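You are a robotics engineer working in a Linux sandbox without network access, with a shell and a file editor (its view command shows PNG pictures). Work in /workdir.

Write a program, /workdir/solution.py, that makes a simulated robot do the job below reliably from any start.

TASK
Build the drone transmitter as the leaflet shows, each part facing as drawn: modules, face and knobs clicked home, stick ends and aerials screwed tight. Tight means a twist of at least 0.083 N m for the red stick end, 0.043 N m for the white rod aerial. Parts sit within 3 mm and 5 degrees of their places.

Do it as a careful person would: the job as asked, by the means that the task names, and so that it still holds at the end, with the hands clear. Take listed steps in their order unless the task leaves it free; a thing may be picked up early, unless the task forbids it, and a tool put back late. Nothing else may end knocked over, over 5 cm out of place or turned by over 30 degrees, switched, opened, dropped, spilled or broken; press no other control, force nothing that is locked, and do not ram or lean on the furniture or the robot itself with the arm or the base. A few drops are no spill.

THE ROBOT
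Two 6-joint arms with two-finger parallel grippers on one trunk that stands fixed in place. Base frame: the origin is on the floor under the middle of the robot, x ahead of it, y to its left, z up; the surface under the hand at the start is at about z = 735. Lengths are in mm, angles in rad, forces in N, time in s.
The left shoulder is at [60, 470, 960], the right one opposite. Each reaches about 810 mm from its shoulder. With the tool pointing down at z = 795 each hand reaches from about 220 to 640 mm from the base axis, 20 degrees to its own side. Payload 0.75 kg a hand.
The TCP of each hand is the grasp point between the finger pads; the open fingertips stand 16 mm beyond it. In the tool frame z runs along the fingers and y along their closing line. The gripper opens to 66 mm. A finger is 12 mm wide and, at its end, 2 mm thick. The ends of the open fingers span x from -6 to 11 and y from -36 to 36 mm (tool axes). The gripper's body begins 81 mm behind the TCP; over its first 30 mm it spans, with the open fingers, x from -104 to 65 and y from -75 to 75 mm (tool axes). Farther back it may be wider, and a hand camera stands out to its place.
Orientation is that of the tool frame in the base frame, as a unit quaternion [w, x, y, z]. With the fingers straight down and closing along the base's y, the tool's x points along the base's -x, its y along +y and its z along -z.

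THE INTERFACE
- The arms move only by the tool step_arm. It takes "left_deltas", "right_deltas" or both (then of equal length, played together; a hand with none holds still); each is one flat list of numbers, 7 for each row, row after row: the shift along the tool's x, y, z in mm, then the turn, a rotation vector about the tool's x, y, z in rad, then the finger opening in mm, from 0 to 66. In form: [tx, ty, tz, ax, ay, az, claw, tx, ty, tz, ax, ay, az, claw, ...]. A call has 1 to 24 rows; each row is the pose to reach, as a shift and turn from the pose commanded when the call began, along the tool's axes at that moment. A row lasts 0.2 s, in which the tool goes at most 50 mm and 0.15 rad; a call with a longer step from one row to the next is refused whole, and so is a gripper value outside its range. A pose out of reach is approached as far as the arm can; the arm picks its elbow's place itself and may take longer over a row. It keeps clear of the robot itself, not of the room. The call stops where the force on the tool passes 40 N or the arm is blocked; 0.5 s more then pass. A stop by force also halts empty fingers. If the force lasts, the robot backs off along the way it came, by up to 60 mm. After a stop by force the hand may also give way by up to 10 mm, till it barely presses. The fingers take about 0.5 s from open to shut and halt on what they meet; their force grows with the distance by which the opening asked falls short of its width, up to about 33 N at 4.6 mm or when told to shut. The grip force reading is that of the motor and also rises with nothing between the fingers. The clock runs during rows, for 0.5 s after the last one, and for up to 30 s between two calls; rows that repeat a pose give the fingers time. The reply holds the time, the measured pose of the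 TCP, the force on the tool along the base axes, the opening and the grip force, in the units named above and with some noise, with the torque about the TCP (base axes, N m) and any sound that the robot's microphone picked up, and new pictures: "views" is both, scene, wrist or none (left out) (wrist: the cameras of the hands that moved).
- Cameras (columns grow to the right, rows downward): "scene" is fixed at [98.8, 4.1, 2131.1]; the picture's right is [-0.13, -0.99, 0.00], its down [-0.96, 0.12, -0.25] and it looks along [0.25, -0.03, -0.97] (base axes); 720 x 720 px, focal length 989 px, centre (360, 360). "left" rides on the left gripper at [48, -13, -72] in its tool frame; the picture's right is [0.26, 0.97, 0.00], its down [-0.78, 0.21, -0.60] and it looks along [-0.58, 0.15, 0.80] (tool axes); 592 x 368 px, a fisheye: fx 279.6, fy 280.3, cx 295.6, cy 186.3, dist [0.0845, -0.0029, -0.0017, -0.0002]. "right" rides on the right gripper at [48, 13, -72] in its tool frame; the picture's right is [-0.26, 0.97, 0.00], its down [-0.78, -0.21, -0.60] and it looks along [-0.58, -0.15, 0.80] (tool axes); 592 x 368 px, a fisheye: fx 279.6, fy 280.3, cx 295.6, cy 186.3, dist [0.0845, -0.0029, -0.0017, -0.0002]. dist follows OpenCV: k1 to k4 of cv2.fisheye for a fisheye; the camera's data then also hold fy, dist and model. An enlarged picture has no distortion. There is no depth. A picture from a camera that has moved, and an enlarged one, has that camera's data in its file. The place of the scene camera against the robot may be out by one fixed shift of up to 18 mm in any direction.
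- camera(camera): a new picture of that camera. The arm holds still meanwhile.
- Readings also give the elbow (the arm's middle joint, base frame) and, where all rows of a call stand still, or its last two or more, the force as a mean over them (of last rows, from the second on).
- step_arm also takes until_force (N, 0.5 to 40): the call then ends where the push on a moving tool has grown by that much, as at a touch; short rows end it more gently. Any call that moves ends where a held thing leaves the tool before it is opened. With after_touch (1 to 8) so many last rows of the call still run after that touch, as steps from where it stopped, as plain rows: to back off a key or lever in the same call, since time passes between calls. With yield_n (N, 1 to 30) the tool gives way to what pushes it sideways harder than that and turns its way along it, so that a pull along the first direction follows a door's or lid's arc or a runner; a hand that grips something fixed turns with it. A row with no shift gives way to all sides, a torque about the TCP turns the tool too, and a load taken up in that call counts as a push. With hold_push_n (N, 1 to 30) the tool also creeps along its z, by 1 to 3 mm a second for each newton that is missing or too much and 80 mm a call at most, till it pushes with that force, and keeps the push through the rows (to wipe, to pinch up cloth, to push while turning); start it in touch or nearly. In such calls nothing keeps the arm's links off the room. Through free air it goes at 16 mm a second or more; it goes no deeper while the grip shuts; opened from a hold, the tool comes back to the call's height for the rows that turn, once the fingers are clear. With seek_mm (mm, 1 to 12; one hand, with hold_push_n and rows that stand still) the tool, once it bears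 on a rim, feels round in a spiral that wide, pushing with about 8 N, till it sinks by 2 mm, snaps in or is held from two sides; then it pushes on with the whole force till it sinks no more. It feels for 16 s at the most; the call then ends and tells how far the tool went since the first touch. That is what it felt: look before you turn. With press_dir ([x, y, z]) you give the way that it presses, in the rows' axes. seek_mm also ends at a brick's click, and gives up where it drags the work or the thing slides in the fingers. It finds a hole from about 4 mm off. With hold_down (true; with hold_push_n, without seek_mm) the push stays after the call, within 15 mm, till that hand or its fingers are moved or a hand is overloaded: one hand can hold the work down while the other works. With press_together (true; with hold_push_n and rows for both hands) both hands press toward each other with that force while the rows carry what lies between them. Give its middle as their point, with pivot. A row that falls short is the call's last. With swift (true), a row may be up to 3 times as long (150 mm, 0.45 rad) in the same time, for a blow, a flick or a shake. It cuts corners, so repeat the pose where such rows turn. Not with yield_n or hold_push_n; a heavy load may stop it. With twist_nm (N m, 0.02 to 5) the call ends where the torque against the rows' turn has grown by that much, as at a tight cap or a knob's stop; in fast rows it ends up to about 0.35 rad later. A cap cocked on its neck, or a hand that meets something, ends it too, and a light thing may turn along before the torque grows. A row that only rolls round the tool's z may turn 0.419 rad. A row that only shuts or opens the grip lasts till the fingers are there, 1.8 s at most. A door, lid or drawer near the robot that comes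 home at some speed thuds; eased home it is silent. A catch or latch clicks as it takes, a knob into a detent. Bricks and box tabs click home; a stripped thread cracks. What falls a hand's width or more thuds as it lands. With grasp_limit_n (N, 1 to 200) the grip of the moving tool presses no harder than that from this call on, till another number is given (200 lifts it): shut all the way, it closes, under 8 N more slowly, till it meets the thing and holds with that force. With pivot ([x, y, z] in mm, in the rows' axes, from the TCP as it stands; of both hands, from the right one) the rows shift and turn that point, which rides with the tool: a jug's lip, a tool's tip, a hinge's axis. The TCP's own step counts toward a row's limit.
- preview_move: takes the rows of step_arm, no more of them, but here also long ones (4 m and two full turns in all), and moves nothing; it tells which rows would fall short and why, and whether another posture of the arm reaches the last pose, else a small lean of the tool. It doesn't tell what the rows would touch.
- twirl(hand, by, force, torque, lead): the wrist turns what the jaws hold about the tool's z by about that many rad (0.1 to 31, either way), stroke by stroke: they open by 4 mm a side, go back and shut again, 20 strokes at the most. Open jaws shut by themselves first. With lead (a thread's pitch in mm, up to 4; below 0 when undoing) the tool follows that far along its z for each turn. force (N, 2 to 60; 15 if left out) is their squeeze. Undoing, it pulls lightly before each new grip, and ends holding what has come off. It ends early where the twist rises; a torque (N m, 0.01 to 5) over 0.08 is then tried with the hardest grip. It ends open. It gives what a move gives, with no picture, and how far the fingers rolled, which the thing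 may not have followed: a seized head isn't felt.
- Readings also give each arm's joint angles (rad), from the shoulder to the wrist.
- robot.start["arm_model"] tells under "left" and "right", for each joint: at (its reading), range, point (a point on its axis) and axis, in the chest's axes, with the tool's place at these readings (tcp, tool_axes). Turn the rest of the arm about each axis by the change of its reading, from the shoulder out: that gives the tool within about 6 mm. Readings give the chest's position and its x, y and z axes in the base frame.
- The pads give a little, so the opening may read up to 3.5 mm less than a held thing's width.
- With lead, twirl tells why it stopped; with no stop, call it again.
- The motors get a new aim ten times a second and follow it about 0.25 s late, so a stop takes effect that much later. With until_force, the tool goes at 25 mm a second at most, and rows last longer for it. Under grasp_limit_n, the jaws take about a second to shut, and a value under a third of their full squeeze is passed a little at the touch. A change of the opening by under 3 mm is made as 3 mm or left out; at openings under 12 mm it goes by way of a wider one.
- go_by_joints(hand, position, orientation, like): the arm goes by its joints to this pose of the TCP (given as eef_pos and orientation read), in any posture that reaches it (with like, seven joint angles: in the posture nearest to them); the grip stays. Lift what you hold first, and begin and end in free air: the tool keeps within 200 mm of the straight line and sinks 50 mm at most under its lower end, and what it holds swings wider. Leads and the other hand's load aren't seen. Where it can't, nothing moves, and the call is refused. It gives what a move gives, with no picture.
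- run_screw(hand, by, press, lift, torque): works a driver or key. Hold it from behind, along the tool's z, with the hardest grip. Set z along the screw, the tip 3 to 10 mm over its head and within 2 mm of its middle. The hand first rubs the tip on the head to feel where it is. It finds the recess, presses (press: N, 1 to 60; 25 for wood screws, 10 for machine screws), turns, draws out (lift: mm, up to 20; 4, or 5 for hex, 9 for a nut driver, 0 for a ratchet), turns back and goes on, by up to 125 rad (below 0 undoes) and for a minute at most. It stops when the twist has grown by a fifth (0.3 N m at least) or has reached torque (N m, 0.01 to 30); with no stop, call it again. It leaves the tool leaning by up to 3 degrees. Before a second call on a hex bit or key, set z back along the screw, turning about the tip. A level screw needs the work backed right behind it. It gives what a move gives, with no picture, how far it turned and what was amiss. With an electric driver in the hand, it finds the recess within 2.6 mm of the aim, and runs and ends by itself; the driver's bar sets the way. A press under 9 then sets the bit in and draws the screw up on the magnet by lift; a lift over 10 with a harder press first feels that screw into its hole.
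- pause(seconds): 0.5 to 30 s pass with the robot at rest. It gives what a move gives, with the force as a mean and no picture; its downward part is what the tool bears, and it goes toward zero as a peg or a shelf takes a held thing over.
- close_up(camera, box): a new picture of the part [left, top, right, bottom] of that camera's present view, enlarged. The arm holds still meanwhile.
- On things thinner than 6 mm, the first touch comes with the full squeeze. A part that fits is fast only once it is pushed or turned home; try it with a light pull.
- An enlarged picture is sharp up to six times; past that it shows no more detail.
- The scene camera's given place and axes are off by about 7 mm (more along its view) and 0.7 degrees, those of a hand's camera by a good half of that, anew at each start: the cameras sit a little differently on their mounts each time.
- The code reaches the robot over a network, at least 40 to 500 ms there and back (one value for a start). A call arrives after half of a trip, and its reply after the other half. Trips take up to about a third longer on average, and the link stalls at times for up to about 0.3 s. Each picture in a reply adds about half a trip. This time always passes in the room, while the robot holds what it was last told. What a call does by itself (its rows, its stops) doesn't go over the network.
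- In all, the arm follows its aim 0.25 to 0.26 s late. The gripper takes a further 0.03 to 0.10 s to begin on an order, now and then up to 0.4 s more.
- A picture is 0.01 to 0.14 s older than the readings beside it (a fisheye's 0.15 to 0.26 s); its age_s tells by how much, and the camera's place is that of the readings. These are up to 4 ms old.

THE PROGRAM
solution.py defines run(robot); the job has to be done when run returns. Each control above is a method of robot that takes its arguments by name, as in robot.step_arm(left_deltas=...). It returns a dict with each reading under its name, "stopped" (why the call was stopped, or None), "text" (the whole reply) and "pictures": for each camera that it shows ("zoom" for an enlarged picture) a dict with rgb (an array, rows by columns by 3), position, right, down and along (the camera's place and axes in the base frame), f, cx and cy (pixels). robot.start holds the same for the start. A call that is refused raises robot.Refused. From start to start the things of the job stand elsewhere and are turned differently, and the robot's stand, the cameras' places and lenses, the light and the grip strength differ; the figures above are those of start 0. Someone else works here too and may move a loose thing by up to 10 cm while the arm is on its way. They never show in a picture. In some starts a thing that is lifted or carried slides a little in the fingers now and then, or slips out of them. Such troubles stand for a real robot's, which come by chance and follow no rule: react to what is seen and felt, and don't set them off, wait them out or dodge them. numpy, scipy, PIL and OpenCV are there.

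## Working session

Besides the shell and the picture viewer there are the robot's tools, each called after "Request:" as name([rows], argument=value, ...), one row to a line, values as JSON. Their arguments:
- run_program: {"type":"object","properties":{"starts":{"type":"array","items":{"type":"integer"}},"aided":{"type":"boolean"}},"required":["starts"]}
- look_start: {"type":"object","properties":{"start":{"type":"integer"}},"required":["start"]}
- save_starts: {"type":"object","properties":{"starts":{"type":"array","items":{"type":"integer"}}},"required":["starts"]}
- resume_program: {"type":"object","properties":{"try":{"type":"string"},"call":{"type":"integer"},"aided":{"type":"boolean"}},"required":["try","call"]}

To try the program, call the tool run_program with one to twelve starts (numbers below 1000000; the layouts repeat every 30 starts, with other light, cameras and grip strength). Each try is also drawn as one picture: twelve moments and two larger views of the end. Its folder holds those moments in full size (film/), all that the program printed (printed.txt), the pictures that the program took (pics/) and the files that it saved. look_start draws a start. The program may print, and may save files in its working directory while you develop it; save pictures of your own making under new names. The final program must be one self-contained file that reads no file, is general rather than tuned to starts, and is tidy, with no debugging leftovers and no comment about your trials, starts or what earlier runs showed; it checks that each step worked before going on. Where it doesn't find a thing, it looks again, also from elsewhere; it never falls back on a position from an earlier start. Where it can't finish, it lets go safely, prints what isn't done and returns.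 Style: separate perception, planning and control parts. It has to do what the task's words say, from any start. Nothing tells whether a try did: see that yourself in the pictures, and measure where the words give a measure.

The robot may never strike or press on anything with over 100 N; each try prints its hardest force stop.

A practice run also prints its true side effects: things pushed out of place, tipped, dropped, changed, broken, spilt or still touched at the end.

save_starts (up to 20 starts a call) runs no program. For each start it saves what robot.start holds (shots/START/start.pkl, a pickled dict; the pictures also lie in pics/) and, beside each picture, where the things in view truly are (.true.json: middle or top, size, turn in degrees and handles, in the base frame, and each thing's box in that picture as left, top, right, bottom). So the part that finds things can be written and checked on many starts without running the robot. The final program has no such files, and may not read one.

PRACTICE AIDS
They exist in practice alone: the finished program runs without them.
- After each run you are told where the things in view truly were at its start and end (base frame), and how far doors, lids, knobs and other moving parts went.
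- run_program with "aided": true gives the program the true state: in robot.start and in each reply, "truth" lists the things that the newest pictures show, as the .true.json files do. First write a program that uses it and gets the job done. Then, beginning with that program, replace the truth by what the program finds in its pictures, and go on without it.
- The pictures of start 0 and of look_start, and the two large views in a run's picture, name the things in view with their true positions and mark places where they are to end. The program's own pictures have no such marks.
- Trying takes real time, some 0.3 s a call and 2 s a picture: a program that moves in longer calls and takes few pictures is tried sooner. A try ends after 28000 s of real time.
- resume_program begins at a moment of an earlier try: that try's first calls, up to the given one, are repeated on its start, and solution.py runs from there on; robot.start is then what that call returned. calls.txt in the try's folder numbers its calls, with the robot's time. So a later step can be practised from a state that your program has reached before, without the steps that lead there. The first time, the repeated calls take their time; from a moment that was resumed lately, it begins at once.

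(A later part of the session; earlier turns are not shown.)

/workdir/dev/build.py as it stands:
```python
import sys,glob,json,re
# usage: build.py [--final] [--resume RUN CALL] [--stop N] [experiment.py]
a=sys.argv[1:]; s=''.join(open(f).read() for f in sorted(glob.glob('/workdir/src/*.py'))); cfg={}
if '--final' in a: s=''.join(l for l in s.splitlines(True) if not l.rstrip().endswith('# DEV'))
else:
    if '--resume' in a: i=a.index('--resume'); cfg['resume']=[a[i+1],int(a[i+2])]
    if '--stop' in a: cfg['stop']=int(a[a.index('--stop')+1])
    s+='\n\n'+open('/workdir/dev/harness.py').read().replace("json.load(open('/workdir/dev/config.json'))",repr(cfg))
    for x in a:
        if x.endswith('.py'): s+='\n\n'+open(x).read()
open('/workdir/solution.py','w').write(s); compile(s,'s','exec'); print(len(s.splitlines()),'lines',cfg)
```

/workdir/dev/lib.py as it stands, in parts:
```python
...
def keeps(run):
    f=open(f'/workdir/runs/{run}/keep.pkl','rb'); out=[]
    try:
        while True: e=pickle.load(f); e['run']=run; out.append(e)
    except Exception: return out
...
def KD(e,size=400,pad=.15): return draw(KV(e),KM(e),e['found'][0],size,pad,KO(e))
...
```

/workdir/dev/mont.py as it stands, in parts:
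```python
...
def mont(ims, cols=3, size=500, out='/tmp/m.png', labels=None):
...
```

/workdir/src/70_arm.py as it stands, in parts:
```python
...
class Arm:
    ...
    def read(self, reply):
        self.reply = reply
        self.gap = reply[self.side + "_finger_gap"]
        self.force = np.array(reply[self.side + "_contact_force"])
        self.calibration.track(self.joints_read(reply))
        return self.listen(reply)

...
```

```bash
cd /workdir; python3 dev/build.py; cat src/47_identify.py
```

```text
2597 lines {}


def footprint(view, kind, T):
    """The area that a thing covers in a view, as measured on the table."""
    return cv2.contourArea(cv2.convexHull(
        view.on_plane(view.project(apply(T, kind.hull)), TABLE_Z + 10)[:, :2].astype(np.float32)))


def on_table(T, shift, yaw, tilt=0.004):
    """The estimate for a thing that rests on something level."""
    return within(T, [shift, shift, 0.8], [tilt, tilt, yaw])


def best_turns(swatch, kind, rest, period, middle):
    """The few yaws of a resting thing that suit the colours best: (merit, kind, pose) each."""
    yaws = np.arange(0, max(period, 0.1), 15 * DEG)
    found = [swatch.best_shift(kind.mesh, kind.resting(middle, rot(EZ * yaw) @ rest)) for yaw in yaws]
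    chosen = []
    for k in np.argsort([-merit for merit, _ in found]):
        if len(chosen) < 4 and all(abs(wrap(yaws[k] - yaws[other], period)) > 0.4 for other in chosen):
            chosen.append(k)
    return [(found[k][0] * kind.favour, kind, found[k][1]) for k in chosen]


def identify(view, blob, kinds, others=(), any_rest=False):
    """The thing that best explains a blob in an enlarged view, or None."""
    outward = blob.corners - blob.middle
    swatch = Swatch(view, blob.middle + unit(outward) * np.maximum(1.15 * norm(outward) + 6, 40)[:, None], others)
    pixel, guesses = view.project(blob.middle)[None], []
    for kind in kinds:
        for rest, period in kind.rests if any_rest else kind.rests[:1]:
            middle = view.on_plane(pixel, apply(kind.resting(blob.middle, rest), kind.middle)[2])[0]
            if 0.12 < blob.area / footprint(view, kind, kind.resting(middle, rest)) < 4:
                guesses += best_turns(swatch, kind, rest, period, middle)
    guesses.sort(key=lambda guess: -guess[0])
    results = [judge(swatch, kind, fit(view, kind.mesh, on_table(T, 1.5 + kind.radius / 25, 0.12 * has_yaw(kind, T)), others))
               for merit, kind, T in guesses[:6] if merit > 0.7 * guesses[0][0] > 0]
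    _, thing = max(results, key=lambda result: result[0], default=(0, None))
    return thing if thing and view.inside(view.project(apply(thing.T, thing.kind.skin))).mean() > 0.85 else None


def has_yaw(kind, T):
    return bool(kind.period) or abs(T[2, 2]) < 0.5


def judge(swatch, kind, found, enough=np.inf):
    """The merit of a fit, and the thing if edges and colours bear it out, or enough of its edges alone."""
    merit, pixels = swatch.merit(kind.mesh, found.T)
    log('  judge', kind.name, 'gain %.2f support %.2f' % (merit / max(pixels, 1), found.support), level=2)  # DEV
    keep('judge', swatch.view, kind, found, found, ())  # DEV
    if found.support < (0.33 if merit > 0.35 * max(pixels, 20) else enough):
        return 0.0, None
    return max(merit, 1) * kind.favour * (0.2 + found.support), Thing(kind, found.T)


def refind(view, thing, others, shift):
    """The thing's pose if it is still about where it was, or None. It may turn out to lie end for end."""
    kind, middle = thing.kind, pose(thing.middle)
    swatch = Swatch(view, thing.middle + 1.15 * (apply(thing.T, kind.hull) - thing.middle), others)
    yaw = min(0.1, shift / kind.radius) * has_yaw(kind, thing.T)
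    merit, found = judge(swatch, kind, wary_fit(view, kind.mesh, on_table(thing.T, shift, yaw), others), 0.5)
    if kind.lies or (has_yaw(kind, thing.T) and not (kind.period == np.pi and thing.upright)):
        over = middle @ pose(rotation=rot(np.pi * (EZ if yaw else EX))) @ inverse(middle) @ thing.T
        other_merit, other = judge(swatch, kind, wary_fit(view, kind.mesh, on_table(over, shift, yaw), others))
        found = other if other_merit > 1.06 * merit else found
    return found.T if found else None


def has_gone(view, thing):
    """Whether a view shows bare mat where a thing should be."""
    points = thing.middle + 0.6 * (apply(thing.T, thing.kind.skin) - thing.middle)
    pixels = view.project(points)
    seen = view.inside(pixels, 2) & (view.local(points)[:, 2] > 20) & np.isinf(cast(view.hand.quads, view.rays(pixels))[0])
    if seen.mean() < 0.6 or norm(view.local(thing.middle)) > 550:
        return False
    return sample(view.mat.astype(np.uint8), pixels[seen][None]).mean() > 0.8
```

Request:
run_program(starts=[1,2,3,4,5,6,8,10])

```text
start 1: the program ran to its end; ended at 2065 s after 1585 calls; force stops 0; side effects: none; picture: runs/034_start1/film.png
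truly, at the start (base frame, mm): grey transmitter base middle [513.0, -116.0, 749.0], turned 38.0 degrees; green transmitter board middle [543.0, 370.0, 743.0], turned -74.0 degrees; teal transmitter battery middle [365.0, 193.0, 747.0], turned -105.0 degrees; control stick unit middle [510.0, 98.0, 762.0], turned -161.0 degrees; orange toggle switch unit middle [323.0, 54.0, 761.0], turned -162.0 degrees; silver vibration motor middle [423.0, 354.0, 748.0], turned -155.0 degrees; control stick unit middle [614.0, 57.0, 762.0], turned -167.0 degrees; orange toggle switch unit middle [328.0, -86.0, 761.0], turned 97.0 degrees; silver vibration motor middle [450.0, 46.0, 748.0], turned 32.0 degrees; blue display module middle [642.0, 240.0, 744.0], turned 129.0 degrees; silver radio module middle [345.0, 4.0, 744.0], turned -174.0 degrees; cream transmitter face middle [532.0, -380.0, 751.0], turned 103.0 degrees; red stick end middle [371.0, 40.0, 741.0], turned -25.0 degrees; yellow-topped knob middle [394.0, -301.0, 742.0], turned -176.0 degrees; white rod aerial middle [379.0, -373.0, 793.0], turned -121.0 degrees; red stick end middle [304.0, -171.0, 741.0], turned 172.0 degrees
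truly, at the end (base frame, mm): grey transmitter base middle [414.0, -218.0, 749.0], turned 40.0 degrees; teal transmitter battery middle [451.0, -261.0, 753.0], turned 40.0 degrees; control stick unit middle [376.0, -253.0, 768.0], turned -140.0 degrees; orange toggle switch unit middle [431.0, -151.0, 767.0], turned -140.0 degrees; silver vibration motor middle [491.0, -223.0, 754.0], turned -126.0 degrees; control stick unit middle [455.0, -186.0, 768.0], turned -140.0 degrees; orange toggle switch unit middle [346.0, -222.0, 767.0], turned 40.0 degrees; silver vibration motor middle [406.0, -294.0, 754.0], turned -93.0 degrees; blue display module middle [423.0, -229.0, 760.0], turned 40.0 degrees; silver radio module middle [400.0, -200.0, 759.0], turned -140.0 degrees; cream transmitter face middle [421.0, -226.0, 772.0], turned 39.0 degrees; red stick end middle [455.0, -186.0, 795.0], turned 28.0 degrees; yellow-topped knob middle [367.0, -203.0, 782.0], turned -120.0 degrees; white rod aerial middle [400.0, -138.0, 803.0], turned -66.0 degrees; red stick end middle [376.0, -253.0, 795.0], turned 32.0 degrees; yellow-topped knob middle [409.0, -168.0, 782.0], turned 156.0 degrees
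built

start 2: the program ran to its end; ended at 2181 s after 1745 calls; force stops 0; side effects: none; picture: runs/034_start2/film.png
truly, at the start (base frame, mm): grey transmitter base middle [568.0, 11.0, 749.0], turned -164.0 degrees; green transmitter board middle [373.0, 8.0, 743.0], turned 26.0 degrees; teal transmitter battery middle [387.0, 337.0, 747.0], turned 101.0 degrees; control stick unit middle [673.0, 218.0, 762.0], turned 141.0 degrees; orange toggle switch unit middle [538.0, 261.0, 761.0], turned 128.0 degrees; silver vibration motor middle [365.0, -73.0, 748.0], turned -4.0 degrees; control stick unit middle [527.0, 412.0, 762.0], turned 71.0 degrees; orange toggle switch unit middle [280.0, 146.0, 761.0], turned 9.0 degrees; silver vibration motor middle [477.0, 137.0, 748.0], turned 170.0 degrees; blue display module middle [359.0, 257.0, 744.0], turned 145.0 degrees; silver radio module middle [304.0, 375.0, 744.0], turned -33.0 degrees; cream transmitter face middle [604.0, -230.0, 751.0], turned 6.0 degrees; red stick end middle [380.0, -152.0, 741.0], turned 170.0 degrees; yellow-topped knob middle [319.0, -78.0, 742.0], turned 107.0 degrees; white rod aerial middle [445.0, -321.0, 793.0], turned -95.0 degrees; red stick end middle [436.0, -74.0, 741.0], turned -106.0 degrees
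truly, at the end (base frame, mm): grey transmitter base middle [369.0, -169.0, 749.0], turned 180.0 degrees; green transmitter board middle [369.0, -172.0, 749.0], turned 180.0 degrees; teal transmitter battery middle [370.0, -111.0, 753.0], turned 179.0 degrees; control stick unit middle [421.0, -166.0, 768.0], turned 180.0 degrees; orange toggle switch unit middle [313.0, -209.0, 767.0], turned 0.0 degrees; silver vibration motor middle [426.0, -115.0, 754.0], turned 26.0 degrees; control stick unit middle [317.0, -166.0, 768.0], turned 180.0 degrees; orange toggle switch unit middle [425.0, -209.0, 767.0], turned 0.0 degrees; silver vibration motor middle [314.0, -115.0, 754.0], turned 154.0 degrees; blue display module middle [369.0, -154.0, 760.0], turned 180.0 degrees; silver radio module middle [369.0, -191.0, 759.0], turned 0.0 degrees; cream transmitter face middle [369.0, -158.0, 772.0], turned -180.0 degrees; red stick end middle [421.0, -166.0, 795.0], turned -60.0 degrees; yellow-topped knob middle [396.0, -210.0, 782.0], turned 62.0 degrees; white rod aerial middle [329.0, -239.0, 803.0], turned -86.0 degrees; red stick end middle [317.0, -166.0, 795.0], turned -38.0 degrees
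built

start 3: the program ran to its end; ended at 2069 s after 2052 calls; force stops 0; side effects: none; picture: runs/034_start3/film.png
truly, at the start (base frame, mm): grey transmitter base middle [544.0, 152.0, 749.0], turned 70.0 degrees; green transmitter board middle [357.0, 453.0, 743.0], turned 170.0 degrees; teal transmitter battery middle [294.0, 117.0, 747.0], turned -148.0 degrees; control stick unit middle [596.0, 383.0, 762.0], turned 80.0 degrees; orange toggle switch unit middle [302.0, 302.0, 761.0], turned 163.0 degrees; silver vibration motor middle [278.0, 217.0, 748.0], turned -164.0 degrees; control stick unit middle [384.0, 253.0, 762.0], turned 101.0 degrees; orange toggle switch unit middle [322.0, 538.0, 761.0], turned -23.0 degrees; silver vibration motor middle [368.0, 65.0, 748.0], turned 59.0 degrees; blue display module middle [474.0, 542.0, 744.0], turned -73.0 degrees; silver radio module middle [407.0, 49.0, 744.0], turned 99.0 degrees; cream transmitter face middle [505.0, -94.0, 751.0], turned 79.0 degrees; red stick end middle [280.0, -222.0, 741.0], turned 169.0 degrees; yellow-topped knob middle [306.0, -36.0, 742.0], turned -169.0 degrees; white rod aerial middle [426.0, -257.0, 793.0], turned -99.0 degrees; red stick end middle [344.0, -125.0, 741.0], turned 108.0 degrees
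truly, at the end (base frame, mm): grey transmitter base middle [356.0, -107.0, 749.0], turned 50.0 degrees; green transmitter board middle [354.0, -104.0, 749.0], turned 50.0 degrees; teal transmitter battery middle [400.0, -144.0, 753.0], turned 50.0 degrees; control stick unit middle [392.0, -69.0, 768.0], turned 50.0 degrees; orange toggle switch unit middle [289.0, -123.0, 767.0], turned -130.0 degrees; silver vibration motor middle [434.0, -99.0, 754.0], turned -131.0 degrees; control stick unit middle [324.0, -148.0, 768.0], turned -130.0 degrees; orange toggle switch unit middle [362.0, -38.0, 767.0], turned 49.0 degrees; silver vibration motor middle [361.0, -184.0, 754.0], turned -28.0 degrees; blue display module middle [367.0, -116.0, 760.0], turned 50.0 degrees; silver radio module middle [339.0, -92.0, 759.0], turned 50.0 degrees; cream transmitter face middle [364.0, -114.0, 772.0], turned 49.0 degrees; red stick end middle [324.0, -148.0, 795.0], turned -3.0 degrees; yellow-topped knob middle [343.0, -59.0, 782.0], turned -120.0 degrees; white rod aerial middle [396.0, -222.0, 742.0], turned -53.0 degrees; red stick end middle [392.0, -69.0, 795.0], turned -164.0 degrees
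stuck the base cannot be found

start 4: the program ran to its end; ended at 2273 s after 1646 calls; force stops 0; side effects: none; picture: runs/034_start4/film.png
truly, at the start (base frame, mm): grey transmitter base middle [521.0, -138.0, 749.0], turned -88.0 degrees; green transmitter board middle [481.0, 14.0, 743.0], turned -88.0 degrees; teal transmitter battery middle [385.0, 137.0, 747.0], turned -104.0 degrees; control stick unit middle [390.0, -20.0, 762.0], turned 12.0 degrees; orange toggle switch unit middle [504.0, 206.0, 761.0], turned -60.0 degrees; silver vibration motor middle [620.0, 44.0, 748.0], turned 115.0 degrees; control stick unit middle [305.0, 139.0, 762.0], turned -28.0 degrees; orange toggle switch unit middle [318.0, -54.0, 761.0], turned -77.0 degrees; silver vibration motor middle [372.0, -112.0, 748.0], turned -168.0 degrees; blue display module middle [326.0, 245.0, 744.0], turned -122.0 degrees; silver radio module middle [573.0, 59.0, 744.0], turned -56.0 degrees; cream transmitter face middle [492.0, -362.0, 751.0], turned -111.0 degrees; red stick end middle [447.0, 102.0, 741.0], turned -55.0 degrees; yellow-topped knob middle [244.0, -35.0, 742.0], turned -152.0 degrees; white rod aerial middle [299.0, -393.0, 793.0], turned -113.0 degrees; red stick end middle [371.0, -533.0, 741.0], turned -37.0 degrees
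truly, at the end (base frame, mm): grey transmitter base middle [389.0, -182.0, 749.0], turned -92.0 degrees; green transmitter board middle [393.0, -182.0, 749.0], turned -92.0 degrees; teal transmitter battery middle [332.0, -180.0, 753.0], turned -92.0 degrees; control stick unit middle [388.0, -130.0, 768.0], turned 87.0 degrees; orange toggle switch unit middle [428.0, -239.0, 767.0], turned -92.0 degrees; silver vibration motor middle [334.0, -236.0, 754.0], turned -22.0 degrees; control stick unit middle [385.0, -234.0, 768.0], turned -93.0 degrees; orange toggle switch unit middle [432.0, -127.0, 767.0], turned -92.0 degrees; silver vibration motor middle [338.0, -124.0, 754.0], turned -168.0 degrees; blue display module middle [375.0, -181.0, 760.0], turned -92.0 degrees; silver radio module middle [412.0, -182.0, 759.0], turned -92.0 degrees; cream transmitter face middle [379.0, -182.0, 772.0], turned -92.0 degrees; red stick end middle [385.0, -234.0, 795.0], turned -2.0 degrees; yellow-topped knob middle [430.0, -210.0, 782.0], turned -157.0 degrees; white rod aerial middle [458.0, -224.0, 803.0], turned -62.0 degrees; red stick end middle [388.0, -130.0, 795.0], turned 55.0 degrees
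built

start 5: the program ran to its end; ended at 2138 s after 1688 calls; force stops 0; side effects: none; picture: runs/034_start5/film.png
truly, at the start (base frame, mm): grey transmitter base middle [475.0, -131.0, 749.0], turned -178.0 degrees; green transmitter board middle [551.0, 59.0, 743.0], turned 9.0 degrees; teal transmitter battery middle [623.0, -123.0, 747.0], turned 41.0 degrees; control stick unit middle [482.0, 336.0, 762.0], turned 135.0 degrees; orange toggle switch unit middle [616.0, 121.0, 761.0], turned 87.0 degrees; silver vibration motor middle [491.0, 9.0, 748.0], turned -70.0 degrees; control stick unit middle [456.0, 80.0, 762.0], turned -17.0 degrees; orange toggle switch unit middle [304.0, 234.0, 761.0], turned -142.0 degrees; silver vibration motor middle [460.0, 234.0, 748.0], turned -118.0 degrees; blue display module middle [367.0, 73.0, 744.0], turned 48.0 degrees; silver radio module middle [397.0, -260.0, 744.0], turned 147.0 degrees; cream transmitter face middle [542.0, -358.0, 751.0], turned 37.0 degrees; red stick end middle [285.0, 46.0, 741.0], turned -93.0 degrees; yellow-topped knob middle [326.0, -122.0, 742.0], turned -97.0 degrees; white rod aerial middle [378.0, -366.0, 793.0], turned -95.0 degrees; red stick end middle [534.0, -17.0, 741.0], turned 113.0 degrees
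truly, at the end (base frame, mm): grey transmitter base middle [433.0, -224.0, 749.0], turned -167.0 degrees; green transmitter board middle [434.0, -228.0, 749.0], turned -167.0 degrees; control stick unit middle [382.0, -234.0, 768.0], turned -167.0 degrees; orange toggle switch unit middle [388.0, -277.0, 767.0], turned 13.0 degrees; silver vibration motor middle [475.0, -159.0, 754.0], turned -26.0 degrees; control stick unit middle [483.0, -209.0, 768.0], turned -166.0 degrees; orange toggle switch unit middle [497.0, -250.0, 767.0], turned -166.0 degrees; silver vibration motor middle [366.0, -185.0, 754.0], turned -166.0 degrees; blue display module middle [430.0, -210.0, 760.0], turned -167.0 degrees; silver radio module middle [438.0, -246.0, 759.0], turned -166.0 degrees; cream transmitter face middle [431.0, -214.0, 772.0], turned -167.0 degrees; red stick end middle [483.0, -209.0, 795.0], turned 156.0 degrees; yellow-topped knob middle [469.0, -258.0, 782.0], turned -144.0 degrees; white rod aerial middle [410.0, -302.0, 803.0], turned -61.0 degrees; red stick end middle [382.0, -234.0, 795.0], turned -40.0 degrees; yellow-topped knob middle [416.0, -271.0, 782.0], turned -128.0 degrees
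built

start 6: the program ran to its end; ended at 2075 s after 1644 calls; force stops 1, the hardest at 40 N; side effects: none; picture: runs/034_start6/film.png
truly, at the start (base frame, mm): grey transmitter base middle [472.0, -120.0, 749.0], turned 80.0 degrees; green transmitter board middle [502.0, 53.0, 743.0], turned 91.0 degrees; teal transmitter battery middle [331.0, -90.0, 747.0], turned -139.0 degrees; control stick unit middle [600.0, 277.0, 762.0], turned 43.0 degrees; orange toggle switch unit middle [452.0, 347.0, 761.0], turned 21.0 degrees; silver vibration motor middle [285.0, 46.0, 748.0], turned 14.0 degrees; control stick unit middle [335.0, -14.0, 762.0], turned 175.0 degrees; orange toggle switch unit middle [565.0, 4.0, 761.0], turned 101.0 degrees; silver vibration motor middle [581.0, 82.0, 748.0], turned -115.0 degrees; blue display module middle [456.0, 149.0, 744.0], turned 54.0 degrees; silver radio module middle [399.0, 240.0, 744.0], turned 146.0 degrees; cream transmitter face middle [551.0, -457.0, 751.0], turned 95.0 degrees; red stick end middle [437.0, 70.0, 741.0], turned -124.0 degrees; yellow-topped knob middle [642.0, -106.0, 742.0], turned 68.0 degrees; white rod aerial middle [373.0, -333.0, 793.0], turned -125.0 degrees; red stick end middle [338.0, 41.0, 741.0], turned -78.0 degrees
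truly, at the end (base frame, mm): grey transmitter base middle [424.0, -206.0, 749.0], turned 123.0 degrees; green transmitter board middle [421.0, -208.0, 749.0], turned 123.0 degrees; teal transmitter battery middle [472.0, -175.0, 753.0], turned 123.0 degrees; control stick unit middle [397.0, -162.0, 768.0], turned 123.0 degrees; orange toggle switch unit middle [360.0, -182.0, 767.0], turned 123.0 degrees; silver vibration motor middle [499.0, -224.0, 754.0], turned -13.0 degrees; control stick unit middle [455.0, -248.0, 768.0], turned -57.0 degrees; orange toggle switch unit middle [420.0, -275.0, 767.0], turned 123.0 degrees; silver vibration motor middle [438.0, -130.0, 754.0], turned -107.0 degrees; blue display module middle [436.0, -198.0, 760.0], turned 123.0 degrees; silver radio module middle [405.0, -218.0, 759.0], turned -57.0 degrees; cream transmitter face middle [433.0, -200.0, 772.0], turned 123.0 degrees; red stick end middle [397.0, -162.0, 795.0], turned 51.0 degrees; yellow-topped knob middle [374.0, -206.0, 782.0], turned 146.0 degrees; white rod aerial middle [343.0, -211.0, 803.0], turned -87.0 degrees; red stick end middle [455.0, -248.0, 795.0], turned -19.0 degrees
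built

start 8: the program ran to its end; ended at 2147 s after 1641 calls; force stops 0; side effects: none; picture: runs/034_start8/film.png
truly, at the start (base frame, mm): grey transmitter base middle [510.0, -37.0, 749.0], turned 176.0 degrees; green transmitter board middle [585.0, 220.0, 743.0], turned 61.0 degrees; teal transmitter battery middle [319.0, 42.0, 747.0], turned -30.0 degrees; control stick unit middle [358.0, 116.0, 762.0], turned -111.0 degrees; orange toggle switch unit middle [283.0, 233.0, 761.0], turned -86.0 degrees; silver vibration motor middle [527.0, 136.0, 748.0], turned 103.0 degrees; control stick unit middle [322.0, 366.0, 762.0], turned 0.0 degrees; orange toggle switch unit middle [466.0, 335.0, 761.0], turned 168.0 degrees; silver vibration motor middle [329.0, 263.0, 748.0], turned 173.0 degrees; blue display module middle [623.0, 376.0, 744.0], turned 164.0 degrees; silver radio module middle [370.0, 179.0, 744.0], turned 32.0 degrees; cream transmitter face middle [543.0, -290.0, 751.0], turned -8.0 degrees; red stick end middle [378.0, -457.0, 741.0], turned -48.0 degrees; yellow-topped knob middle [452.0, 77.0, 742.0], turned -45.0 degrees; white rod aerial middle [307.0, -292.0, 793.0], turned -114.0 degrees; red stick end middle [381.0, -294.0, 741.0], turned -164.0 degrees
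truly, at the end (base frame, mm): grey transmitter base middle [374.0, -178.0, 749.0], turned -128.0 degrees; green transmitter board middle [377.0, -180.0, 749.0], turned -128.0 degrees; teal transmitter battery middle [329.0, -142.0, 753.0], turned -128.0 degrees; control stick unit middle [404.0, -136.0, 768.0], turned -129.0 degrees; orange toggle switch unit middle [441.0, -159.0, 767.0], turned -128.0 degrees; silver vibration motor middle [367.0, -101.0, 754.0], turned 80.0 degrees; control stick unit middle [340.0, -218.0, 768.0], turned -129.0 degrees; orange toggle switch unit middle [372.0, -247.0, 767.0], turned 52.0 degrees; silver vibration motor middle [298.0, -189.0, 754.0], turned -168.0 degrees; blue display module middle [363.0, -169.0, 760.0], turned -128.0 degrees; silver radio module middle [392.0, -192.0, 759.0], turned 52.0 degrees; cream transmitter face middle [366.0, -172.0, 772.0], turned -128.0 degrees; red stick end middle [340.0, -218.0, 795.0], turned -39.0 degrees; yellow-topped knob middle [391.0, -225.0, 782.0], turned -67.0 degrees; white rod aerial middle [405.0, -253.0, 803.0], turned -113.0 degrees; red stick end middle [404.0, -136.0, 795.0], turned 32.0 degrees
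built

start 10: the program ran to its end; ended at 2005 s after 1936 calls; force stops 0; side effects: none; picture: runs/034_start10/film.png
truly, at the start (base frame, mm): grey transmitter base middle [520.0, -24.0, 749.0], turned -89.0 degrees; green transmitter board middle [598.0, 137.0, 743.0], turned 113.0 degrees; teal transmitter battery middle [504.0, 375.0, 747.0], turned 120.0 degrees; control stick unit middle [648.0, -30.0, 762.0], turned 168.0 degrees; orange toggle switch unit middle [477.0, 278.0, 761.0], turned 44.0 degrees; silver vibration motor middle [293.0, 197.0, 748.0], turned 22.0 degrees; control stick unit middle [365.0, 102.0, 762.0], turned 161.0 degrees; orange toggle switch unit middle [376.0, 203.0, 761.0], turned 20.0 degrees; silver vibration motor middle [328.0, -142.0, 748.0], turned -147.0 degrees; blue display module middle [678.0, 186.0, 744.0], turned -73.0 degrees; silver radio module middle [548.0, 270.0, 744.0], turned 171.0 degrees; cream transmitter face middle [535.0, -318.0, 751.0], turned 52.0 degrees; red stick end middle [334.0, 48.0, 741.0], turned -10.0 degrees; yellow-topped knob middle [478.0, 144.0, 742.0], turned -154.0 degrees; white rod aerial middle [379.0, -329.0, 793.0], turned -117.0 degrees; red stick end middle [369.0, -236.0, 741.0], turned 118.0 degrees
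truly, at the end (base frame, mm): grey transmitter base middle [411.0, -203.0, 749.0], turned -119.0 degrees; green transmitter board middle [415.0, -204.0, 749.0], turned -119.0 degrees; teal transmitter battery middle [361.0, -175.0, 753.0], turned -119.0 degrees; control stick unit middle [384.0, -247.0, 768.0], turned -119.0 degrees; orange toggle switch unit middle [419.0, -271.0, 767.0], turned -120.0 degrees; silver vibration motor middle [338.0, -225.0, 754.0], turned -101.0 degrees; control stick unit middle [435.0, -156.0, 768.0], turned -119.0 degrees; orange toggle switch unit middle [474.0, -174.0, 767.0], turned 61.0 degrees; silver vibration motor middle [392.0, -128.0, 754.0], turned -101.0 degrees; blue display module middle [399.0, -195.0, 760.0], turned -120.0 degrees; silver radio module middle [431.0, -213.0, 759.0], turned -119.0 degrees; cream transmitter face middle [402.0, -198.0, 772.0], turned -119.0 degrees; red stick end middle [384.0, -247.0, 795.0], turned 173.0 degrees; yellow-topped knob middle [435.0, -247.0, 782.0], turned 159.0 degrees; white rod aerial middle [453.0, -272.0, 803.0], turned -91.0 degrees; red stick end middle [435.0, -156.0, 795.0], turned -19.0 degrees
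built
```

```bash
cd /workdir; python3 dev/sum.py 034 | cut -c1-900; ls runs/034_start1; cat runs/034_start1/printed.txt | tail -30 | cut -c1-300
```

```text
034_start1 (17) 333:insp radio module s0.78 [0.5 1.9 -2.0|6.8 -0.0 0.6]; END 1585 calls, t 2065 cpu 48
034_start2 (17) END 1745 calls, t 2181 cpu 55
034_start3 (16) 300:insp battery s0.80 [0.7 0.4 -2.6|1.7 -1.1 -0.1]; 410:insp board s0.70 [0.7 -1.2 -3.6|-0.4 -0.2 -0.3]; 452:WIGGLE; 468:insp radio module s0.54 [1.3 -0.6 -3.7|0.1 -0.2 -0.2]; 545:insp display module s0.75 [0.7 0.9 -3.7|-1.1 -1.5 -0.3]; 741:WIGGLE; 752:insp toggle switch s0.54 [-0.8 0.1 2.8|0.1 0.1 -0.6]; 856:stick unit does not come down on table; 916:stick unit does not come down on table; 932:stick unit does not come down on table; 982:stick unit does not come down on table; 1384:WIGGLE; 1708:insp stick end s0.52 [-0.2 -0.3 -2.6|0.8 -0.4 0.0]; 1882:insp aerial s0.08 [0.3 -0.2 -0.8|-0.3 -0.4 0.0]; 1882:aerial does not sit in its place; 1926:base is not where it was; 1950:aerial is not where it was; 2050:STUCK the base cannot be found; END 2052 calls, t 2069 cpu 62
034_start4 (17) 201:battery slipped out; 412:insp radio module s0.63 [0.2 -0.7 2.9|-0.4 -0.8 -0.2]; 870:stick unit slipped out; END 1646 calls, t 2273 cpu 49
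034_start5 (17) 248:fingers do not get around board; END 1688 calls, t 2138 cpu 49
034_start6 (17) 66:knob is not where it was; 178:STOP(the force on the tool passed its l); 254:board was not gripped well; 967:WIGGLE; END 1644 calls, t 2075 cpu 48
034_start8 (17) lacking ['face']; 689:insp toggle switch s0.59 [-0.2 0.9 3.3|-0.0 0.6 -0.5]; END 1641 calls, t 2147 cpu 47
034_start10 (18) 267:WIGGLE; 281:insp board s0.63 [-2.9 -2.2 -4.0|-0.3 0.0 0.2]; 281:board does not sit in its place; 490:insp display module s0.73 [-0.3 0.2 -4.5|-0.9 1.5 -0.2]; END 1936 calls, t 2005 cpu 53
calls.txt
ck_1034.pkl
ck_1073.pkl
ck_1131.pkl
ck_114.pkl
ck_1164.pkl
ck_1209.pkl
ck_1252.pkl
ck_1318.pkl
ck_1367.pkl
ck_1454.pkl
ck_1495.pkl
ck_151.pkl
ck_193.pkl
ck_230.pkl
ck_295.pkl
ck_333.pkl
ck_369.pkl
ck_414.pkl
ck_459.pkl
ck_495.pkl
ck_539.pkl
ck_581.pkl
ck_59.pkl
ck_637.pkl
ck_676.pkl
ck_721.pkl
ck_754.pkl
ck_804.pkl
ck_866.pkl
ck_910.pkl
ck_92.pkl
ck_954.pkl
ck_988.pkl
film
film.png
joints.pkl
keep.pkl
log.txt
pics
printed.txt
solution.py
built
```

View /workdir/runs/034_start3/film.png

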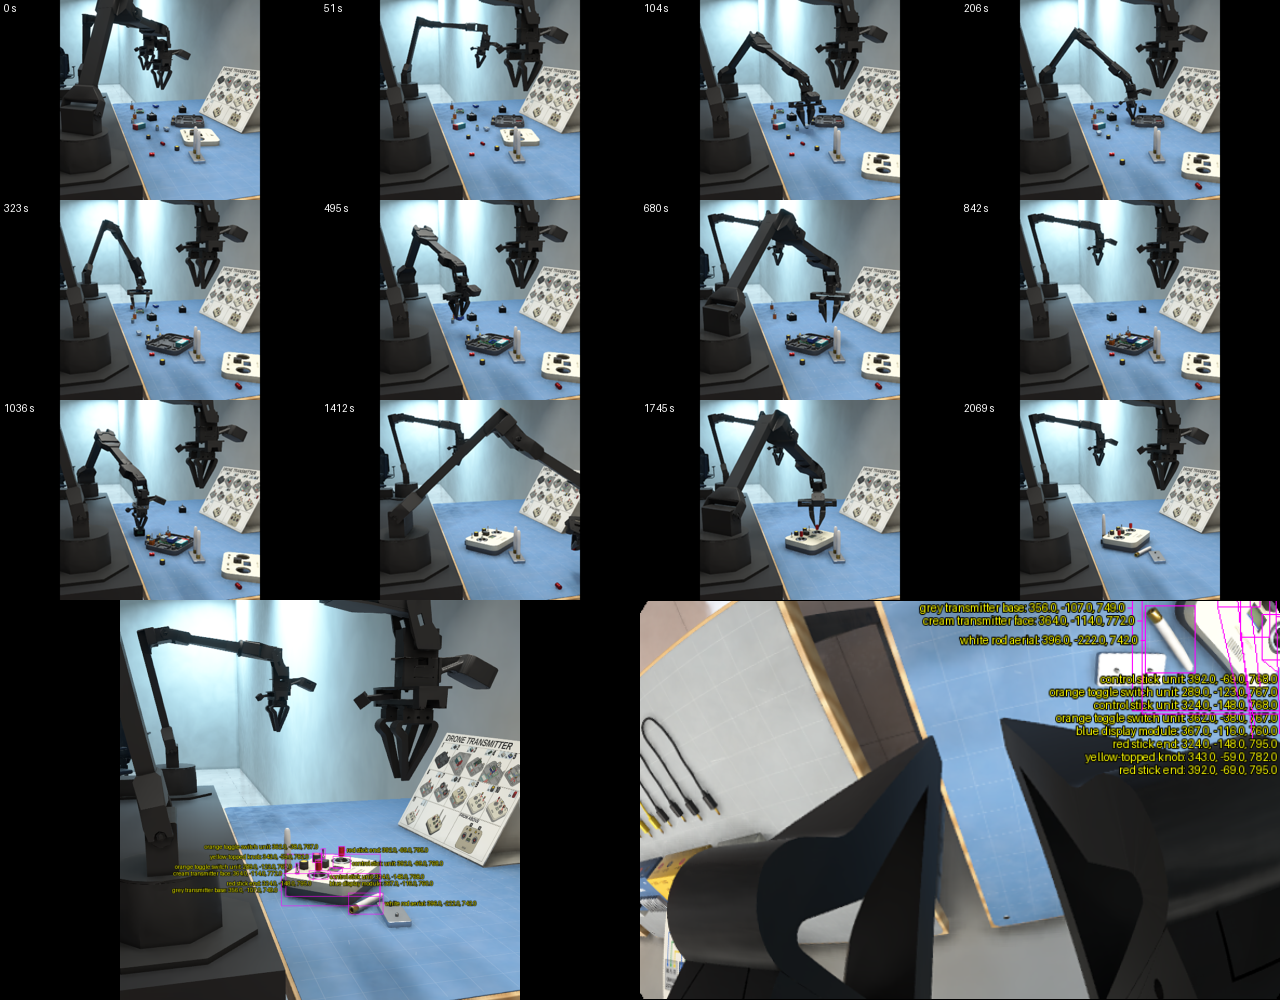

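```bash
cd /workdir; W=170 dev/lg 034_start3 1 1835 1965; grep -h "mount" runs/034_*/log.txt
```

```text
1837 CHECKPOINT t 1812 cpu 54
1837 take right aerial [424.5 -301.7 793.2] lean 0 cost 0.0
1841   locate aerial [0.5 -0.1 -0.5 | -0.2 -0.0 0.0]
1844   locate aerial [-0.2 0.4 1.0 | -0.0 0.0 0.0]
1855   at grip [-2.3 -2.5 -0.9 | -0.0 0.4 0.5]
1856   gap 12.2 of 13.9 [-3.1 -3.4 -0.9 | -0.2 0.6 0.5]
1859   load support 0.42 [-1.1 0.6 2.3 | -0.8 -0.9 0.0]
1859 insert aerial [-40.0 81.0 20.0]
1862   base support 0.63 [-0.9 1.9 2.5 | 0.3 -0.0 -0.3]
1867   load support 0.39 [-0.0 -0.2 0.2 | 0.2 -0.0 0.0]
1867   base support 0.43 [0.4 0.3 -1.3 | -0.0 0.0 0.2]
1867   align [0.2 0.2 -0.4 | 0.7 -0.5 -0.1]
1868   press f 0 height 8.4 miss [-0.1 0.1 -8.4 | 0.9 -0.6 -0.2] F [-3.3 -4.4 -0.6] gap 12.20 wait 0
1869   press f -1 height 4.1 miss [0.1 0.5 -4.1 | 1.2 -0.8 -0.1] F [-4.7 -6.0 1.1] gap 12.20 wait 0
1870   press f -1 height 1.0 miss [0.1 -0.5 -1.0 | 1.2 -0.8 -0.2] F [-2.6 -4.4 3.1] gap 12.20 wait 0
1871   press f -1 height 1.0 miss [-0.0 -0.7 -1.0 | 1.1 -0.8 -0.2] F [-4.7 -6.7 7.9] gap 12.20 wait 0
1872   press f 1 height 0.8 miss [0.1 -1.0 -0.8 | 1.1 -0.8 -0.2] F [-7.4 -10.8 10.4] gap 12.20 wait 0
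1873   press f 2 height 0.8 miss [-0.0 -1.4 -0.8 | 1.1 -0.8 -0.2] F [-4.6 -6.2 11.3] gap 12.20 wait 0
1874   press f 4 height 0.8 miss [0.0 -1.5 -0.8 | 1.0 -0.8 -0.2] F [-4.6 -5.8 14.0] gap 12.20 wait 0
1875   press f 6 height 0.7 miss [0.2 -1.5 -0.7 | 1.1 -0.8 -0.2] F [-5.4 -7.6 16.2] gap 12.20 wait 0
1882 inspect aerial support 0 0.08 [0.3 -0.2 -0.8 | -0.3 -0.4 0.0] clicked False
1882 SETBACK the aerial does not sit in its place
1884 CHECKPOINT t 1858 cpu 56
1884 take right aerial [431.2 -257.2 793.3] lean 0 cost 0.0
1888   locate aerial [1.0 -0.0 -0.7 | -0.2 -0.0 -0.0]
1891   locate aerial [-0.1 0.2 0.5 | 0.0 0.0 0.0]
1902   at grip [-1.5 -1.1 0.2 | 0.3 -0.2 -0.6]
1903   gap 11.8 of 13.9 [-1.1 -0.9 0.0 | 0.3 -0.3 -0.6]
1906   load support 0.47 [-0.4 -0.1 0.6 | -0.1 -0.1 -0.0]
1906 insert aerial [-40.0 81.0 20.0]
1909   base support 0.40 [-5.2 3.5 0.6 | -0.2 -0.9 -5.5]
1926   load support 0.09 [0.2 -0.4 0.1 | 0.2 0.5 0.0]
1926   base support 0.27 [3.1 4.0 -0.4 | -0.9 0.0 -0.9]
1926 SETBACK the base is not where it was
1926 leave aerial [402.5 -217.5 735.0] 1.00
1931   load support 0.09 [-4.7 -0.6 0.4 | 0.6 -3.0 0.0]
1934   press f 0 height 4.1 miss [0.3 -0.8 -4.1 | 0.6 -0.6 -0.3] F [-2.6 -2.3 -0.6] gap 11.80 wait 1
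1935   press f 0 height 4.7 miss [-0.1 -1.1 -4.7 | 0.6 -0.6 -0.3] F [-4.7 -4.2 0.0] gap 11.80 wait 2
1936   press f 0 height 3.2 miss [0.6 -0.4 -3.2 | 0.8 -0.8 -0.3] F [-4.6 -3.6 7.0] gap 11.80 wait 0
1937   press f 0 height 3.2 miss [0.8 -0.3 -3.2 | 0.8 -0.9 -0.3] F [-5.6 -4.2 10.1] gap 11.80 wait 0
1938   press f 2 height 3.7 miss [-0.6 -0.9 -3.7 | 0.8 -0.7 -0.3] F [-4.9 -3.8 0.9] gap 11.80 wait 1
1939   press f 2 height 3.8 miss [-0.6 -0.9 -3.8 | 0.9 -0.7 -0.3] F [-5.2 -4.4 0.6] gap 11.80 wait 2
1940   press f 2 height 2.8 miss [-0.1 -0.6 -2.8 | 1.0 -0.9 -0.3] F [-7.7 -5.9 10.5] gap 11.80 wait 0
1941   press f 3 height 1.9 miss [0.1 -0.4 -1.9 | 1.0 -1.0 -0.3] F [-8.4 -7.0 13.8] gap 11.80 wait 0
1942   press f 4 height -0.2 miss [1.3 0.6 0.2 | 1.3 -1.3 -0.3] F [-9.1 -6.8 13.2] gap 11.80 wait 0
1943   press f 4 height -3.2 miss [3.5 2.1 3.2 | 1.7 -1.8 -0.4] F [-11.4 -9.3 12.4] gap 12.20 wait 0
1944   press f 1 height -4.2 miss [4.0 2.5 4.2 | 1.8 -1.9 -0.3] F [-6.4 -6.0 9.9] gap 11.80 wait 0
1950   locate aerial False
1950 SETBACK the aerial is not where it was
1953 blob [396.2 -225.0 745.0] 1443 None
1956 blob [396.7 -224.5 745.0] 1469 None
1963 blob [396.3 -225.7 745.0] 1327 aerial [400.5 -222.6 741.4] 86.74
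0 6 mount True [-0.8 4.2 -4.5 | -0.1 0.0 0.0]
0 41 mount True [5.0 -0.4 0.5 | -0.0 -0.0 -0.2]
0 6 mount True [-1.3 -1.3 3.9 | 0.1 -0.0 -0.3]
0 37 mount True [-4.5 0.9 0.1 | 0.3 0.1 0.1]
0 6 mount True [-0.8 -1.7 0.8 | -0.1 -0.3 0.3]
0 36 mount True [6.8 -1.9 -4.3 | -0.2 -0.6 0.1]
0 6 mount True [-4.8 -5.2 3.2 | 0.4 0.0 -0.1]
0 36 mount True [0.7 0.1 4.6 | 0.1 -0.2 -0.4]
0 6 mount True [-3.3 -4.2 -1.6 | -0.0 -0.3 0.4]
0 44 mount True [-1.2 3.2 4.1 | -0.1 -0.1 -0.2]
0 6 mount True [-3.0 -2.0 2.3 | 0.1 0.2 0.3]
0 41 mount True [-1.4 2.5 1.1 | 0.0 -0.1 0.0]
0 6 mount True [-0.6 -2.2 2.6 | -0.2 -0.2 -0.2]
0 41 mount True [-1.4 1.7 7.5 | -0.2 -0.2 -0.2]
0 6 mount True [-3.6 1.7 4.4 | 0.3 -0.1 0.1]
0 36 mount True [3.3 2.3 -0.1 | 0.4 -0.0 -0.6]
```

```bash
cd /workdir; cat > /tmp/a.py <<'EOF'
exec(open('/workdir/dev/lib.py').read())
K=keeps('034_start3')
E=[e for e in K if e['call'] in (1859,1867,1882,1909,1926) and e['tag'] in('load','inspect','base')]
mont([KD(e,440,.25) for e in E][:8],4,440,labels=['%s %d %.2f'%(e['tag'],e['call'],e['found'][2]) for e in E][:8])
EOF
python3 /tmp/a.py
```

```text
(no output)
```

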